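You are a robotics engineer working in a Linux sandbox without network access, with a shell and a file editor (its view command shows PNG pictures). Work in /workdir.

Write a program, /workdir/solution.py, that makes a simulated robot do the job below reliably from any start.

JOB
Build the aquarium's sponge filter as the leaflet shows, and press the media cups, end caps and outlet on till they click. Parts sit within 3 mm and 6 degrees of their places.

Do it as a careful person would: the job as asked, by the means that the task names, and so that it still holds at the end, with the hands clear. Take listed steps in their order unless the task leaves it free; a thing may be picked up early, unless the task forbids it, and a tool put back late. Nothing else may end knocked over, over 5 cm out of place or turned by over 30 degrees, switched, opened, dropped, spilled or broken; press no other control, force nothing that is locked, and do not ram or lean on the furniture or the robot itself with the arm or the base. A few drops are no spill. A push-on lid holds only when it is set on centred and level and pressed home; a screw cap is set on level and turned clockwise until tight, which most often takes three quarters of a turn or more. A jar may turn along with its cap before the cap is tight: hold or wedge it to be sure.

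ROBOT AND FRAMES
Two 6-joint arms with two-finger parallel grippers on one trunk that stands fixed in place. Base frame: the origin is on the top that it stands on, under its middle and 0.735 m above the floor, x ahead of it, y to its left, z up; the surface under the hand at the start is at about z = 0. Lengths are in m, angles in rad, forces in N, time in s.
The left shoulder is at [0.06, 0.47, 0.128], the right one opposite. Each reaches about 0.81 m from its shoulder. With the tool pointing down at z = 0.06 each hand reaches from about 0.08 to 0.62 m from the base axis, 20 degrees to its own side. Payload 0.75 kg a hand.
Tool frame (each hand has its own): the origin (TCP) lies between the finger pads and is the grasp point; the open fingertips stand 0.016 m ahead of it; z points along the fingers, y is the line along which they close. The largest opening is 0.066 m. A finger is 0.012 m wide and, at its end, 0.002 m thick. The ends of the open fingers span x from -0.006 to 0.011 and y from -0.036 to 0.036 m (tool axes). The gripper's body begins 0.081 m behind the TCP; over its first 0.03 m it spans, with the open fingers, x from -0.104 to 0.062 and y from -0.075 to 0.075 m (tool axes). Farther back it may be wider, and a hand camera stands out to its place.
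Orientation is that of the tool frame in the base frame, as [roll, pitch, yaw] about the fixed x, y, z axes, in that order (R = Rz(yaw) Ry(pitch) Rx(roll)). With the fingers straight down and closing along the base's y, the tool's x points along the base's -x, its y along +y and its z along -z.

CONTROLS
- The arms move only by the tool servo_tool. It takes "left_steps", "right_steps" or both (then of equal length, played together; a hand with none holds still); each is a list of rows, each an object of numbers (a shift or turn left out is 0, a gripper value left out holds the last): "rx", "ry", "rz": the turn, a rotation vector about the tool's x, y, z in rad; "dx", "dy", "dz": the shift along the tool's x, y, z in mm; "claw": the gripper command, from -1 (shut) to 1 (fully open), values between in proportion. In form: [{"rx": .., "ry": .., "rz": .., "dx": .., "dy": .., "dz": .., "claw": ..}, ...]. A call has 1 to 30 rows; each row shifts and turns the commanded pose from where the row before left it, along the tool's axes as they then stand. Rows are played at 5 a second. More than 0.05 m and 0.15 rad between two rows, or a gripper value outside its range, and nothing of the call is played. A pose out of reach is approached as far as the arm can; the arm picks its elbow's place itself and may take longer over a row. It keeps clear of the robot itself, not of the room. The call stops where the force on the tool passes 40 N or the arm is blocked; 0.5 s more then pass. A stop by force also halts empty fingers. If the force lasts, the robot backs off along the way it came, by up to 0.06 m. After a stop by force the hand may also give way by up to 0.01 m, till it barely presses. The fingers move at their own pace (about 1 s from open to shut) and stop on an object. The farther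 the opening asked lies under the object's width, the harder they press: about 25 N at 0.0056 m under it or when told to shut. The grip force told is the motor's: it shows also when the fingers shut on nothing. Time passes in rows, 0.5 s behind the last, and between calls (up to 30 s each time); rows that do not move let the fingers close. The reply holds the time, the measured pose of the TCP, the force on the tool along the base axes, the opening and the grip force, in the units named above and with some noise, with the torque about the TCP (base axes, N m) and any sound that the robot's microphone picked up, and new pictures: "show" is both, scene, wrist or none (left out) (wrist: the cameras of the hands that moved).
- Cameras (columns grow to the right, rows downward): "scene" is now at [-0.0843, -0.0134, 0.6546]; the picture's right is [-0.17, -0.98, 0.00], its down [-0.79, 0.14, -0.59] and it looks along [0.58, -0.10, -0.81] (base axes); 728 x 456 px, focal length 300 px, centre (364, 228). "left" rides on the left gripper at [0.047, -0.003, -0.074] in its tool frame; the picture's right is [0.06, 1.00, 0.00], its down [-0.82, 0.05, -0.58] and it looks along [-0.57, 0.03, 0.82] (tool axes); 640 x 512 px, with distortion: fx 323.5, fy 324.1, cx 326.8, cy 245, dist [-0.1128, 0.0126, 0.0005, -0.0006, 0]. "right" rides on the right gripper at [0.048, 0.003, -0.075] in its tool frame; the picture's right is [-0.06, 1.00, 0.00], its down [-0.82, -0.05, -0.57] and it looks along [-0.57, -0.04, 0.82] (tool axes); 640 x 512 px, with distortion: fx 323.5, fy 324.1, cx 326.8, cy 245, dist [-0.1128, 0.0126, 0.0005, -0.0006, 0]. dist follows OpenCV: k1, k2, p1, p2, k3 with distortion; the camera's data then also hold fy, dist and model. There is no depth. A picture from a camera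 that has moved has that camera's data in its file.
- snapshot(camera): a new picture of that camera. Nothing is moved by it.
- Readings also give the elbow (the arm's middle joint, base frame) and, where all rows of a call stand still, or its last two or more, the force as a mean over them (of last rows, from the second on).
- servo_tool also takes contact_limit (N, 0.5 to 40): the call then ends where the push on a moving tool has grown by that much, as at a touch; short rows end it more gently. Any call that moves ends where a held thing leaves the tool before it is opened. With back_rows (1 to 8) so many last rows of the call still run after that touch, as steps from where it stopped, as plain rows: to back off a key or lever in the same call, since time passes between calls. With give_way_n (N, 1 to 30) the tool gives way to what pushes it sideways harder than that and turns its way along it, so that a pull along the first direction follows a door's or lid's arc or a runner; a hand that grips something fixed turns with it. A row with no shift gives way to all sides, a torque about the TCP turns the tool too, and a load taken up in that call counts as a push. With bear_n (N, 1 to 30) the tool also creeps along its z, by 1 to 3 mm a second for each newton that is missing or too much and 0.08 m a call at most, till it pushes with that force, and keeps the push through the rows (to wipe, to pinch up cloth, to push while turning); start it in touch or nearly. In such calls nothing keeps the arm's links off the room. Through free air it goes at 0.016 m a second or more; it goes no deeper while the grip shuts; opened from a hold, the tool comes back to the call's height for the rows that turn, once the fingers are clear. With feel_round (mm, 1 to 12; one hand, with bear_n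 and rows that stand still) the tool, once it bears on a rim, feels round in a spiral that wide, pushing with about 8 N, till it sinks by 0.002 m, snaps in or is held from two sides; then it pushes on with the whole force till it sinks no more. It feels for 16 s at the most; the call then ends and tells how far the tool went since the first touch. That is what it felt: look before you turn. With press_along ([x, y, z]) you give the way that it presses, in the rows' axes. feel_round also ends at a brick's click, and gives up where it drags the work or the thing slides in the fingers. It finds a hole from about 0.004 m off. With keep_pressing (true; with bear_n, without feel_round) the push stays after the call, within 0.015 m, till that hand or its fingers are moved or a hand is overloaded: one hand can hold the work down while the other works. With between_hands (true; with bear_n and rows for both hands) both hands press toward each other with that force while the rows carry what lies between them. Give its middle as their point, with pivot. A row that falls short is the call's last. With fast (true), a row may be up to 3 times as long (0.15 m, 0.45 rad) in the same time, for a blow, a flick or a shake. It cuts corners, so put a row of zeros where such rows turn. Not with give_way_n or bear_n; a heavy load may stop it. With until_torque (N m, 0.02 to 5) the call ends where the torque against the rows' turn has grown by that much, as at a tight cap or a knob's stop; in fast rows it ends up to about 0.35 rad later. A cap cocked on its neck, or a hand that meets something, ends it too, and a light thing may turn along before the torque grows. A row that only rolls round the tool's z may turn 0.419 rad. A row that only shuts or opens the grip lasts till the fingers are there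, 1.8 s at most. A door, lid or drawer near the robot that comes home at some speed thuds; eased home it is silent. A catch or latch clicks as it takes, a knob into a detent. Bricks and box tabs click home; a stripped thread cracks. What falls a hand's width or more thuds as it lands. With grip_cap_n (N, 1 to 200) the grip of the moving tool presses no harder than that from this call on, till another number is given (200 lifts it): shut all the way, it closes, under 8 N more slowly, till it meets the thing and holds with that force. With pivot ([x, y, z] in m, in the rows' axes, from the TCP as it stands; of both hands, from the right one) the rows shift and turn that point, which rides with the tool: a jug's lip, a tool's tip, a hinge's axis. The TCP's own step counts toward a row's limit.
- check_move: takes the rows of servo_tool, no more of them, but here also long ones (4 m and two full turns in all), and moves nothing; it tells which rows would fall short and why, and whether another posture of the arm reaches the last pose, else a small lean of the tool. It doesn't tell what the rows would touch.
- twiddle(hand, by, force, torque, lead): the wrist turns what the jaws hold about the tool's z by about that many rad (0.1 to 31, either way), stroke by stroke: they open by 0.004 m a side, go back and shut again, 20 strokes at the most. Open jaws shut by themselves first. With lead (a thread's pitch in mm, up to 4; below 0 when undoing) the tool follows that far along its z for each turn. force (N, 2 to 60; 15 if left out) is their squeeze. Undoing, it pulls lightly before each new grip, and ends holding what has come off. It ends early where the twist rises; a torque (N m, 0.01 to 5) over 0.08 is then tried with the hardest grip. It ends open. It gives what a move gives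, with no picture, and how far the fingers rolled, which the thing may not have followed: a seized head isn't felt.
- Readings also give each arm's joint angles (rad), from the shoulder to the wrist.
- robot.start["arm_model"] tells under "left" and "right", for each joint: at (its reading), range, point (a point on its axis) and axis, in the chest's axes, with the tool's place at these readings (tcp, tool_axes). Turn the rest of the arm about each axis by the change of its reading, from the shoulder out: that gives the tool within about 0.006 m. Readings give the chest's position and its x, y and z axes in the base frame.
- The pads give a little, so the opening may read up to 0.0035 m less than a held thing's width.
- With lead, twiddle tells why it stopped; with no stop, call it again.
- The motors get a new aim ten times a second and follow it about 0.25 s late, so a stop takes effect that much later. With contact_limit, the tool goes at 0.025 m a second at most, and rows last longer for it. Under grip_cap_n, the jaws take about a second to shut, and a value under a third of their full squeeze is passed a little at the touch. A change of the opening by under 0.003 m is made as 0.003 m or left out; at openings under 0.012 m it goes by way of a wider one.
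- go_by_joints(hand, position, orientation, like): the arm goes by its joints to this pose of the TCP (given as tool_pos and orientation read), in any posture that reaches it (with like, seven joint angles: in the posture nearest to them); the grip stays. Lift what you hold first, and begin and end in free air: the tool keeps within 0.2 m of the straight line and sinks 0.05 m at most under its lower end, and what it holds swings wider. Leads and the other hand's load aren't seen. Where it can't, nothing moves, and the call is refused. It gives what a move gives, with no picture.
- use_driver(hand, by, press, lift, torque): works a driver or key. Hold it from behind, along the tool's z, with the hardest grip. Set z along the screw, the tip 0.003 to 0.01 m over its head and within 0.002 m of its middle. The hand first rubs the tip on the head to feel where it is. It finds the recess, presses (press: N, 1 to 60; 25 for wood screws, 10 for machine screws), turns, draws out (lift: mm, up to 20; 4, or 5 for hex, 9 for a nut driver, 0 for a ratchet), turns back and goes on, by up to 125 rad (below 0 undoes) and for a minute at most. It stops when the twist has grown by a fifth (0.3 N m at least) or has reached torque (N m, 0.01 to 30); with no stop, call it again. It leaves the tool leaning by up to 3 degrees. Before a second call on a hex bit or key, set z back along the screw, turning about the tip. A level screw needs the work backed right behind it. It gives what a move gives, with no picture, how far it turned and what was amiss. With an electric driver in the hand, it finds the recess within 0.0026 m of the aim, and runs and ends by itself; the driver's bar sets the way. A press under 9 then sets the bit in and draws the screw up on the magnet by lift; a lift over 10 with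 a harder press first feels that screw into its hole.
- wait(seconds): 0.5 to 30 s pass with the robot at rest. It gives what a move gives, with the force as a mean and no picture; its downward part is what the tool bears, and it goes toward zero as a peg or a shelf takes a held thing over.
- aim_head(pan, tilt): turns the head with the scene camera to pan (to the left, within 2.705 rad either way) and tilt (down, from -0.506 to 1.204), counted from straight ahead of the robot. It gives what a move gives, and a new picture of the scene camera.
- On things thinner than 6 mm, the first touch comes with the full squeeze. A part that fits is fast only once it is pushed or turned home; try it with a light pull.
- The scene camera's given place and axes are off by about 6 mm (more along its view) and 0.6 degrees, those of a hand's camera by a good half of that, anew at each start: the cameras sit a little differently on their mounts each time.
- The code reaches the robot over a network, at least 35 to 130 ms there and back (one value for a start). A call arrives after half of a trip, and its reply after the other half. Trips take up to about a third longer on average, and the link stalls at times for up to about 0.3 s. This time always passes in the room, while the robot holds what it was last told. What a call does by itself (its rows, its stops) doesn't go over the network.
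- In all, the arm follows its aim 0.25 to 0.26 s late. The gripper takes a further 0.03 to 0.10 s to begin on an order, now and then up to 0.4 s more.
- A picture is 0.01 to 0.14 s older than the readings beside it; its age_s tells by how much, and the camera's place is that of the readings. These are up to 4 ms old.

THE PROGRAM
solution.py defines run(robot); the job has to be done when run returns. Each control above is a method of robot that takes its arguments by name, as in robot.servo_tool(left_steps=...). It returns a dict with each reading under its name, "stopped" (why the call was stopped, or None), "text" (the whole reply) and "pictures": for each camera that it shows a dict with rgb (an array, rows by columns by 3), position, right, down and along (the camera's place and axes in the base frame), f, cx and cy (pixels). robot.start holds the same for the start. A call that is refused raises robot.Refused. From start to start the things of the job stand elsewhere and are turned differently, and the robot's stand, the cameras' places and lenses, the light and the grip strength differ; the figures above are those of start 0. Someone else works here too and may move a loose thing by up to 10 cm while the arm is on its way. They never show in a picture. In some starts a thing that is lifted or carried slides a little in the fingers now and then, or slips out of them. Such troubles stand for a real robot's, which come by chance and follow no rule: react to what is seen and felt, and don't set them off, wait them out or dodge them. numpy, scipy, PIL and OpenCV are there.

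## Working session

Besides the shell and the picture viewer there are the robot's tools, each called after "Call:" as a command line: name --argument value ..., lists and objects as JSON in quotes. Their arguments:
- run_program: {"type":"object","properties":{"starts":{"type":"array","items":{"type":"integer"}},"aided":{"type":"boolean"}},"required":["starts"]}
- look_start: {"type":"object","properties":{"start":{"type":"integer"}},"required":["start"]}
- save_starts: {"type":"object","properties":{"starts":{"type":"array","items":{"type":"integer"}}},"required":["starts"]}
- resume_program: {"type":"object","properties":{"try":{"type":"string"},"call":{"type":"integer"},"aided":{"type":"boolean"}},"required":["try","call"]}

Start 0 reads:
time_s: 0.0
left_tool_pos: [0.3357, 0.106, 0.2255]
left_orientation: [3.127, -0.01, 3.137]
left_ft_force: [-0.4, 0.2, 0.8]
left_wrist_torque: [-0.01, -0.01, -0.01]
left_width: 0.0659
left_grip_force: 0.1
left_joint angles: [0.923, 0.365, 0.0, 1.08, 0.0, 1.716, 0.916]
left_elbow: [0.1581, 0.341, 0.387]
right_tool_pos: [0.3253, -0.136, 0.2259]
right_orientation: [-3.129, -0.009, -3.138]
right_ft_force: [0.4, 0.1, 0.7]
right_wrist_torque: [-0.01, 0.01, -0.01]
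right_width: 0.0659
right_grip_force: 0.1
right_joint angles: [0.901, 0.244, 0.0, 1.255, 0.0, 1.658, 0.895]
right_elbow: [0.1412, -0.368, 0.405]
chest position: [-0.0002, 0.0001, 0.128]
chest axes: [[1.0, 0.0, 0.0], [0.0, 1.0, 0.0], [0.0, 0.0, 1.0]]
head pan, tilt: [-0.175, 0.937]
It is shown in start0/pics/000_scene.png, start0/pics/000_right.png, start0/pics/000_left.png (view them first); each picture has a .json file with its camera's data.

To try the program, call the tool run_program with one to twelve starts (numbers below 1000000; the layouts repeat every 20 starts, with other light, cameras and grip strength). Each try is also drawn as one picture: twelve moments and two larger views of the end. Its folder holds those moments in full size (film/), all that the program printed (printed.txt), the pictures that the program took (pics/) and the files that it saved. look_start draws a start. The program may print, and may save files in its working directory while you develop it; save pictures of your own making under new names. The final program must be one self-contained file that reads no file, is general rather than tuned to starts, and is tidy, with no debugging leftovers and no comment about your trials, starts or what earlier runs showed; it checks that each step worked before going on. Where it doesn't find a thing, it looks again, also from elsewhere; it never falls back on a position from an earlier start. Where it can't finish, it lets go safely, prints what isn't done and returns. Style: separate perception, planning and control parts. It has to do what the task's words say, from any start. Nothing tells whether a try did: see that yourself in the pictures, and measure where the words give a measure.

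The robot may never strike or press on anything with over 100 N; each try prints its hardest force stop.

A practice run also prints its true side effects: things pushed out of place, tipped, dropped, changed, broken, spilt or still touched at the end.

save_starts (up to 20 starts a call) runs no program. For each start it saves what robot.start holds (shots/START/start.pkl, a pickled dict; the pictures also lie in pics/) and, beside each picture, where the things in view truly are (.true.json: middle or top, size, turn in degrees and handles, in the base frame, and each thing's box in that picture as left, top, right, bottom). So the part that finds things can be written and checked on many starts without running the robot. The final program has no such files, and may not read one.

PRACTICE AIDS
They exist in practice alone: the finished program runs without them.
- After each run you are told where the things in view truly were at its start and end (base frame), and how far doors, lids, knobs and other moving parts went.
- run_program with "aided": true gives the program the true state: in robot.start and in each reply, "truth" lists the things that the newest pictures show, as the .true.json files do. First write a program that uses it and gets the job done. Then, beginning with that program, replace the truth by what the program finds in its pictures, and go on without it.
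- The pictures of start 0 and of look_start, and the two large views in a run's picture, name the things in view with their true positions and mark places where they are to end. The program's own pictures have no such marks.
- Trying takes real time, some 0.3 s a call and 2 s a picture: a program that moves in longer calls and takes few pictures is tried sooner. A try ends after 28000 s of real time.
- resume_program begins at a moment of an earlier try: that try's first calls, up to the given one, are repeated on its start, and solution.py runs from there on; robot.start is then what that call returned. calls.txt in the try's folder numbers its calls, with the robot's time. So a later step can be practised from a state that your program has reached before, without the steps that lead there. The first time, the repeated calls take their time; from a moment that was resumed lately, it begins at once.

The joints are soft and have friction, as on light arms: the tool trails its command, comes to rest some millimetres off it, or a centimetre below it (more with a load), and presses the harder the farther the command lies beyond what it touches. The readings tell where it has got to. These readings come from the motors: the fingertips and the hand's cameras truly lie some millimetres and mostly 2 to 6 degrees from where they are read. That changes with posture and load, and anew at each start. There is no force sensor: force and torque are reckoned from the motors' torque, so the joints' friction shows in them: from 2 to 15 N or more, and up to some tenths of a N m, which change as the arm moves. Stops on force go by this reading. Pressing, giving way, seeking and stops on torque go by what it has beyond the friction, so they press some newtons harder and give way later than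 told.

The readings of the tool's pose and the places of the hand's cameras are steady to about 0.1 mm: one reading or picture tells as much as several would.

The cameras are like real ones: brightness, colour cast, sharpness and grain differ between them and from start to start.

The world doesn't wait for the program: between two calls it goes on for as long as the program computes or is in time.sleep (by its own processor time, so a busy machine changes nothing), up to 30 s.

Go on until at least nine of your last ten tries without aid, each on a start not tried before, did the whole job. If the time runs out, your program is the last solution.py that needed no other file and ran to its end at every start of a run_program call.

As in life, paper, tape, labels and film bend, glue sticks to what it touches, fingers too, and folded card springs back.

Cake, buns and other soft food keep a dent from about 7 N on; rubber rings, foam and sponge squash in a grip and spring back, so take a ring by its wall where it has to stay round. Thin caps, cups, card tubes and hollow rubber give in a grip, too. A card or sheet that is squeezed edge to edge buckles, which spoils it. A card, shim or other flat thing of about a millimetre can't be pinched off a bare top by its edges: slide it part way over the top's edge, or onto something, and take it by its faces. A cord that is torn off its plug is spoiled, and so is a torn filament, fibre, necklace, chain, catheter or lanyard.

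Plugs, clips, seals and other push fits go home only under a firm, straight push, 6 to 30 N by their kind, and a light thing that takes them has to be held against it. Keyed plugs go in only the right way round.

```bash
cd /workdir; ls -laR . | head -50; for f in start0/pics/*.json; do echo $f; cat $f; echo; done; nproc; free -g; python3 -V; pip list 2>/dev/null
```

```text
.:
total 16
drwxr-xr-x  4 agent agent 4096 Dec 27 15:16 .
drwxr-xr-x 22 root  root  4096 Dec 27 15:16 ..
drwxr-xr-x  2 agent agent 4096 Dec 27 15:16 pics
drwxr-xr-x  3 agent agent 4096 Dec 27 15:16 start0

./pics:
total 8
drwxr-xr-x 2 agent agent 4096 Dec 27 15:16 .
drwxr-xr-x 4 agent agent 4096 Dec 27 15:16 ..

./start0:
total 12
drwxr-xr-x 3 agent agent 4096 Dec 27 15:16 .
drwxr-xr-x 4 agent agent 4096 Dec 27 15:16 ..
drwxr-xr-x 2 agent agent 4096 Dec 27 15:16 pics

./start0/pics:
total 1284
drwxr-xr-x 2 agent agent   4096 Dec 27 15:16 .
drwxr-xr-x 3 agent agent   4096 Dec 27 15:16 ..
-rw-r--r-- 1 agent agent    276 Jan  1  1970 000_left.json
-rw-r--r-- 1 agent agent 471100 Jan  1  1970 000_left.png
-rw-r--r-- 1 agent agent    279 Jan  1  1970 000_right.json
-rw-r--r-- 1 agent agent 400140 Jan  1  1970 000_right.png
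-rw-r--r-- 1 agent agent    201 Jan  1  1970 000_scene.json
-rw-r--r-- 1 agent agent 414020 Jan  1  1970 000_scene.png
start0/pics/000_left.json
{"position": [0.2886, 0.1026, 0.2993], "right": [-0.0547, 0.9984, 0.0144], "down": [0.823, 0.0369, 0.5669], "along": [0.5655, 0.0429, -0.8237], "f": 323.5, "cx": 326.8, "cy": 245.0, "fy": 324.1, "dist": [-0.1128, 0.0126, 0.0005, -0.0006, 0], "model": "radial", "age_s": 0.017}
start0/pics/000_right.json
{"position": [0.2783, -0.1319, 0.3014], "right": [0.0564, 0.9983, -0.014], "down": [0.8221, -0.0385, 0.5679], "along": [0.5664, -0.0435, -0.8229], "f": 323.5, "cx": 326.8, "cy": 245.0, "fy": 324.1, "dist": [-0.1128, 0.0126, 0.0005, -0.0006, 0], "model": "radial", "age_s": 0.049}
start0/pics/000_scene.json
{"position": [-0.0843, -0.0134, 0.6546], "right": [-0.1744, -0.9847, 0.0], "down": [-0.7935, 0.1405, -0.5921], "along": [0.5831, -0.1033, -0.8058], "f": 300.0, "cx": 364.0, "cy": 228.0, "age_s": 0.041}
2
               total        used        free      shared  buff/cache   available
Mem:               3           0           3           0           0           3
Swap:              0           0           0
Python 3.13.15
```

View /workdir/start0/pics/000_scene.png

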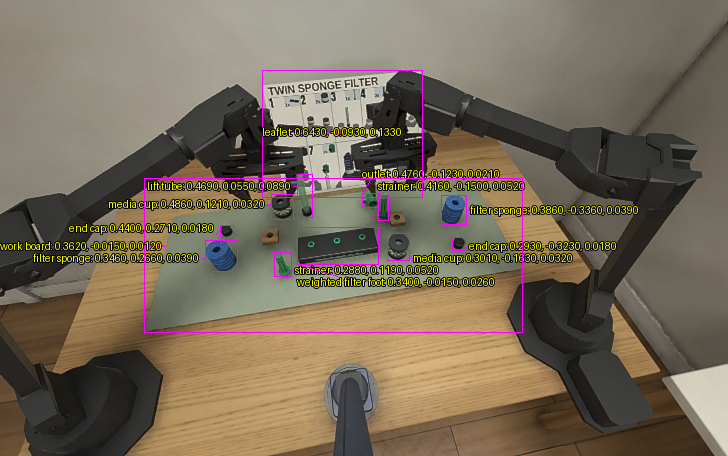

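View /workdir/start0/pics/000_right.png

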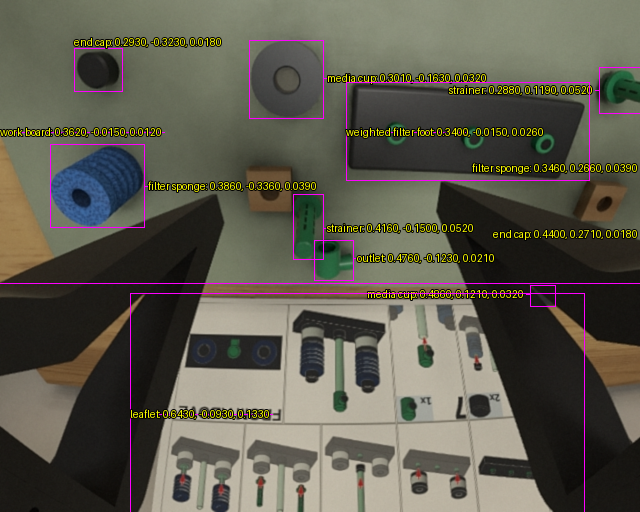

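View /workdir/start0/pics/000_left.png

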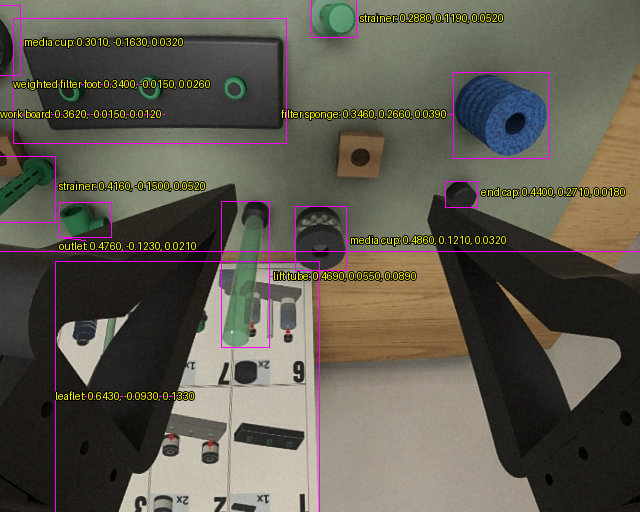

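Call:
save_starts --starts '[0,1,2,3,4,5,6,7,8,9,10,11,12,13,14,15,16,17,18,19]'

```text
shots/0: start.pkl, pics/000_scene.true.json, pics/000_right.true.json, pics/000_left.true.json
shots/1: start.pkl, pics/000_scene.true.json, pics/000_right.true.json, pics/000_left.true.json
shots/2: start.pkl, pics/000_scene.true.json, pics/000_right.true.json, pics/000_left.true.json
shots/3: start.pkl, pics/000_scene.true.json, pics/000_right.true.json, pics/000_left.true.json
shots/4: start.pkl, pics/000_scene.true.json, pics/000_right.true.json, pics/000_left.true.json
shots/5: start.pkl, pics/000_scene.true.json, pics/000_right.true.json, pics/000_left.true.json
shots/6: start.pkl, pics/000_scene.true.json, pics/000_right.true.json, pics/000_left.true.json
shots/7: start.pkl, pics/000_scene.true.json, pics/000_right.true.json, pics/000_left.true.json
shots/8: start.pkl, pics/000_scene.true.json, pics/000_right.true.json, pics/000_left.true.json
shots/9: start.pkl, pics/000_scene.true.json, pics/000_right.true.json, pics/000_left.true.json
shots/10: start.pkl, pics/000_scene.true.json, pics/000_right.true.json, pics/000_left.true.json
shots/11: start.pkl, pics/000_scene.true.json, pics/000_right.true.json, pics/000_left.true.json
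shots/12: start.pkl, pics/000_scene.true.json, pics/000_right.true.json, pics/000_left.true.json
shots/13: start.pkl, pics/000_scene.true.json, pics/000_right.true.json, pics/000_left.true.json
shots/14: start.pkl, pics/000_scene.true.json, pics/000_right.true.json, pics/000_left.true.json
shots/15: start.pkl, pics/000_scene.true.json, pics/000_right.true.json, pics/000_left.true.json
shots/16: start.pkl, pics/000_scene.true.json, pics/000_right.true.json, pics/000_left.true.json
shots/17: start.pkl, pics/000_scene.true.json, pics/000_right.true.json, pics/000_left.true.json
shots/18: start.pkl, pics/000_scene.true.json, pics/000_right.true.json, pics/000_left.true.json
shots/19: start.pkl, pics/000_scene.true.json, pics/000_right.true.json, pics/000_left.true.json
```

```bash
cd /workdir; ls -R shots | head -40; python3 -c "
import numpy, scipy, cv2, PIL; print(numpy.__version__, scipy.__version__, cv2.__version__, PIL.__version__)"; python3 -c "import matplotlib"; python3 -c "import torch"; python3 -c "import sklearn"; which gcc g++
```

```text
shots:
0
1
10
11
12
13
14
15
16
17
18
19
2
3
4
5
6
7
8
9

shots/0:
pics
start.pkl

shots/0/pics:
000_left.json
000_left.png
000_left.true.json
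000_right.json
000_right.png
000_right.true.json
000_scene.json
000_scene.png
000_scene.true.json

shots/1:
pics
start.pkl
2.3.5 1.16.1 4.12.0 12.3.0Traceback (most recent call last):
  File "<string>", line 1, in <module>
    import matplotlib
ModuleNotFoundError: No module named 'matplotlib'
Traceback (most recent call last):
  File "<string>", line 1, in <module>
    import torch
ModuleNotFoundError: No module named 'torch'
Traceback (most recent call last):
  File "<string>", line 1, in <module>
    import sklearn
ModuleNotFoundError: No module named 'sklearn'
which: no gcc in (/usr/local/sbin:/usr/local/bin:/usr/sbin:/usr/bin:/sbin:/bin)
which: no g++ in (/usr/local/sbin:/usr/local/bin:/usr/sbin:/usr/bin:/sbin:/bin)
```

```bash
cd /workdir; cat shots/0/pics/000_scene.true.json; echo; python3 -c "
import pickle
s=pickle.load(open('shots/0/start.pkl','rb'))
for k,v in s.items():
    if k=='pictures':
        for c,p in v.items(): print(c,{a:(b if a!='rgb' else b.shape) for a,b in p.items()})
    else: print(k,':',v)
"
python3 -c "
import cv2,numpy as np
ims=[cv2.imread(f'shots/{i}/pics/000_scene.png')[40:360,100:620] for i in range(20)]
for j in range(2):
  rows=[np.hstack(ims[j*12+r*3:j*12+r*3+3]) for r in range(4) if len(ims[j*12+r*3:j*12+r*3+3])==3]
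  cv2.imwrite(f'/tmp/m{j}.png',np.vstack(rows))
"
```

```text
{"time_s": 0.0, "things": [{"name": "strainer", "centre": [0.288, 0.119, 0.052], "size": [0.028, 0.028, 0.086], "yaw": -114.0, "tilt": 0, "foot_top_z": [0.009, 0.095], "box": [274, 252, 291, 276]}, {"name": "filter sponge", "centre": [0.346, 0.266, 0.039], "size": [0.052, 0.051, 0.06], "yaw": -109.0, "tilt": 0, "foot_top_z": [0.009, 0.069], "box": [205, 240, 237, 271]}, {"name": "strainer", "centre": [0.416, -0.15, 0.052], "size": [0.028, 0.028, 0.086], "yaw": 152.0, "tilt": 0, "foot_top_z": [0.009, 0.095], "box": [378, 195, 388, 220]}, {"name": "filter sponge", "centre": [0.386, -0.336, 0.039], "size": [0.052, 0.051, 0.06], "yaw": 97.0, "tilt": 0, "foot_top_z": [0.009, 0.069], "box": [441, 195, 466, 224]}, {"name": "lift tube", "centre": [0.469, 0.055, 0.089], "size": [0.027, 0.027, 0.16], "yaw": -90.0, "tilt": 0, "foot_top_z": [0.009, 0.169], "box": [297, 174, 312, 217]}, {"name": "media cup", "centre": [0.486, 0.121, 0.032], "size": [0.05, 0.049, 0.046], "yaw": 167.0, "tilt": 0, "foot_top_z": [0.009, 0.055], "box": [271, 194, 293, 219]}, {"name": "end cap", "centre": [0.44, 0.271, 0.018], "size": [0.028, 0.028, 0.018], "yaw": 98.0, "tilt": 0, "foot_top_z": [0.009, 0.027], "box": [220, 225, 233, 237]}, {"name": "media cup", "centre": [0.301, -0.163, 0.032], "size": [0.05, 0.049, 0.046], "yaw": -56.0, "tilt": 0, "foot_top_z": [0.009, 0.055], "box": [387, 233, 409, 260]}, {"name": "end cap", "centre": [0.293, -0.323, 0.018], "size": [0.028, 0.028, 0.018], "yaw": -134.0, "tilt": 0, "foot_top_z": [0.009, 0.027], "box": [452, 237, 465, 250]}, {"name": "outlet", "centre": [0.476, -0.123, 0.021], "size": [0.027, 0.04, 0.035], "yaw": 94.0, "tilt": 90, "foot_top_z": [0.005, 0.038], "box": [362, 193, 378, 207]}, {"name":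 "weighted filter foot", "centre": [0.34, -0.015, 0.026], "size": [0.2, 0.07, 0.034], "yaw": -90.0, "tilt": 0, "foot_top_z": [0.009, 0.043], "box": [297, 227, 378, 264]}, {"name": "work board", "centre": [0.362, -0.015, 0.012], "size": [0.88, 0.325, 0.024], "yaw": -90.0, "tilt": 0, "foot_top_z": [0.0, 0.024], "box": [144, 178, 522, 332]}, {"name": "leaflet", "centre": [0.643, -0.093, 0.133], "size": [0.42, 0.193, 0.265], "yaw": -89.0, "tilt": 0, "foot_top_z": [0.0, 0.265], "box": [262, 70, 422, 197]}]}
stopped : None
text : time_s: 0.0
left_tool_pos: [0.3357, 0.106, 0.2255]
left_orientation: [3.127, -0.01, 3.137]
left_ft_force: [-0.4, 0.2, 0.8]
left_wrist_torque: [-0.01, -0.01, -0.01]
left_width: 0.0659
left_grip_force: 0.1
left_joint angles: [0.923, 0.365, 0.0, 1.08, 0.0, 1.716, 0.916]
left_elbow: [0.1581, 0.341, 0.387]
right_tool_pos: [0.3253, -0.136, 0.2259]
right_orientation: [-3.129, -0.009, -3.138]
right_ft_force: [0.4, 0.1, 0.7]
right_wrist_torque: [-0.01, 0.01, -0.01]
right_width: 0.0659
right_grip_force: 0.1
right_joint angles: [0.901, 0.244, 0.0, 1.255, 0.0, 1.658, 0.895]
right_elbow: [0.1412, -0.368, 0.405]
chest position: [-0.0002, 0.0001, 0.128]
chest axes: [[1.0, 0.0, 0.0], [0.0, 1.0, 0.0], [0.0, 0.0, 1.0]]
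head pan, tilt: [-0.175, 0.937]
time_s : 0.0
left_tool_pos : [0.3357, 0.106, 0.2255]
left_orientation : [3.127, -0.01, 3.137]
left_ft_force : [-0.4, 0.2, 0.8]
left_wrist_torque : [-0.01, -0.01, -0.01]
left_width : 0.0659
left_grip_force : 0.1
left_joint angles : [0.923, 0.365, 0.0, 1.08, 0.0, 1.716, 0.916]
left_elbow : [0.1581, 0.341, 0.387]
right_tool_pos : [0.3253, -0.136, 0.2259]
right_orientation : [-3.129, -0.009, -3.138]
right_ft_force : [0.4, 0.1, 0.7]
right_wrist_torque : [-0.01, 0.01, -0.01]
right_width : 0.0659
right_grip_force : 0.1
right_joint angles : [0.901, 0.244, 0.0, 1.255, 0.0, 1.658, 0.895]
right_elbow : [0.1412, -0.368, 0.405]
chest position : [-0.0002, 0.0001, 0.128]
chest axes : [[1.0, 0.0, 0.0], [0.0, 1.0, 0.0], [0.0, 0.0, 1.0]]
head pan, tilt : [-0.175, 0.937]
scene {'position': array([-0.0843, -0.0134,  0.6546]), 'right': array([-0.1744, -0.9847,  0.    ]), 'down': array([-0.7935,  0.1405, -0.5921]), 'along': array([ 0.5831, -0.1033, -0.8058]), 'f': 300.0, 'cx': 364.0, 'cy': 228.0, 'age_s': 0.041, 'rgb': (456, 728, 3)}
right {'position': array([ 0.2783, -0.1319,  0.3014]), 'right': array([ 0.0564,  0.9983, -0.014 ]), 'down': array([ 0.8221, -0.0385,  0.5679]), 'along': array([ 0.5664, -0.0435, -0.8229]), 'f': 323.5, 'cx': 326.8, 'cy': 245.0, 'fy': 324.1, 'dist': array([-0.1128,  0.0126,  0.0005, -0.0006,  0.    ]), 'model': 'radial', 'age_s': 0.049, 'rgb': (512, 640, 3)}
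left {'position': array([0.2886, 0.1026, 0.2993]), 'right': array([-0.0547,  0.9984,  0.0144]), 'down': array([0.823 , 0.0369, 0.5669]), 'along': array([ 0.5655,  0.0429, -0.8237]), 'f': 323.5, 'cx': 326.8, 'cy': 245.0, 'fy': 324.1, 'dist': array([-0.1128,  0.0126,  0.0005, -0.0006,  0.    ]), 'model': 'radial', 'age_s': 0.017, 'rgb': (512, 640, 3)}
arm_model : {'left': {'at': [0.92258, 0.3639, 0.0, 1.08001, 0.0, 1.71548, 0.9163], 'range': [[-3.05433, 3.05433], [-1.81514, 1.22173], [0.0, 0.0], [0.03491, 3.10669], [-3.05433, 3.05433], [-1.8326, 2.19911], [-3.05433, 3.05433]], 'point': [[0.06, 0.47, -0.048], [0.06, 0.47, 0.0], [0.06, 0.47, 0.0], [0.1581, 0.3405, 0.2592], [0.2778, 0.1824, 0.2845], [0.3377, 0.1033, 0.2971], [0.3366, 0.1048, 0.1924]], 'axis': [[0.0, 0.0, -1.0], [0.7972, 0.6037, 0.0], [0.0, 0.0, 0.0], [0.7972, 0.6037, 0.0], [-0.5989, 0.7908, -0.1265], [0.7972, 0.6037, 0.0], [0.0108, -0.0143, 0.9998]], 'slides': [False, False, False, False, False, False, False], 'tcp': [0.3356, 0.1061, 0.0974], 'tool_axes': [[-0.9999, 0.0054, 0.0101], [0.0055, 0.9999, 0.0142], [-0.01, 0.0143, -0.9998]]}, 'right': {'at': [0.90007, 0.24504, 0.0, 1.25524, -0.0007, 1.65736, 0.89623], 'range': [[-3.05433, 3.05433], [-1.81514, 1.22173], [0.0, 0.0], [0.03491, 3.10669], [-3.05433, 3.05433], [-1.8326, 2.19911], [-3.05433, 3.05433]], 'point': [[0.06, -0.47, -0.048], [0.06, -0.47, 0.0], [0.06, -0.47, 0.0], [0.1411, -0.3677, 0.2766], [0.2651, -0.2114, 0.2907], [0.3271, -0.1333, 0.2978], [0.3261, -0.1347, 0.193]], 'axis': [[0.0, 0.0, 1.0], [-0.7834, 0.6215, 0.0], [0.0, 0.0, 0.0], [-0.7834, 0.6215, 0.0], [0.62, 0.7814, 0.0704], [-0.7833, 0.6216, -0.0006], [-0.0095, -0.013, -0.9999]], 'slides': [False, False, False, False, False, False, False], 'tcp': [0.3253, -0.1359, 0.098], 'tool_axes': [[-1.0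, -0.003, 0.0087], [-0.0031, 0.9999, -0.013], [-0.0087, -0.013, -0.9999]]}}
```

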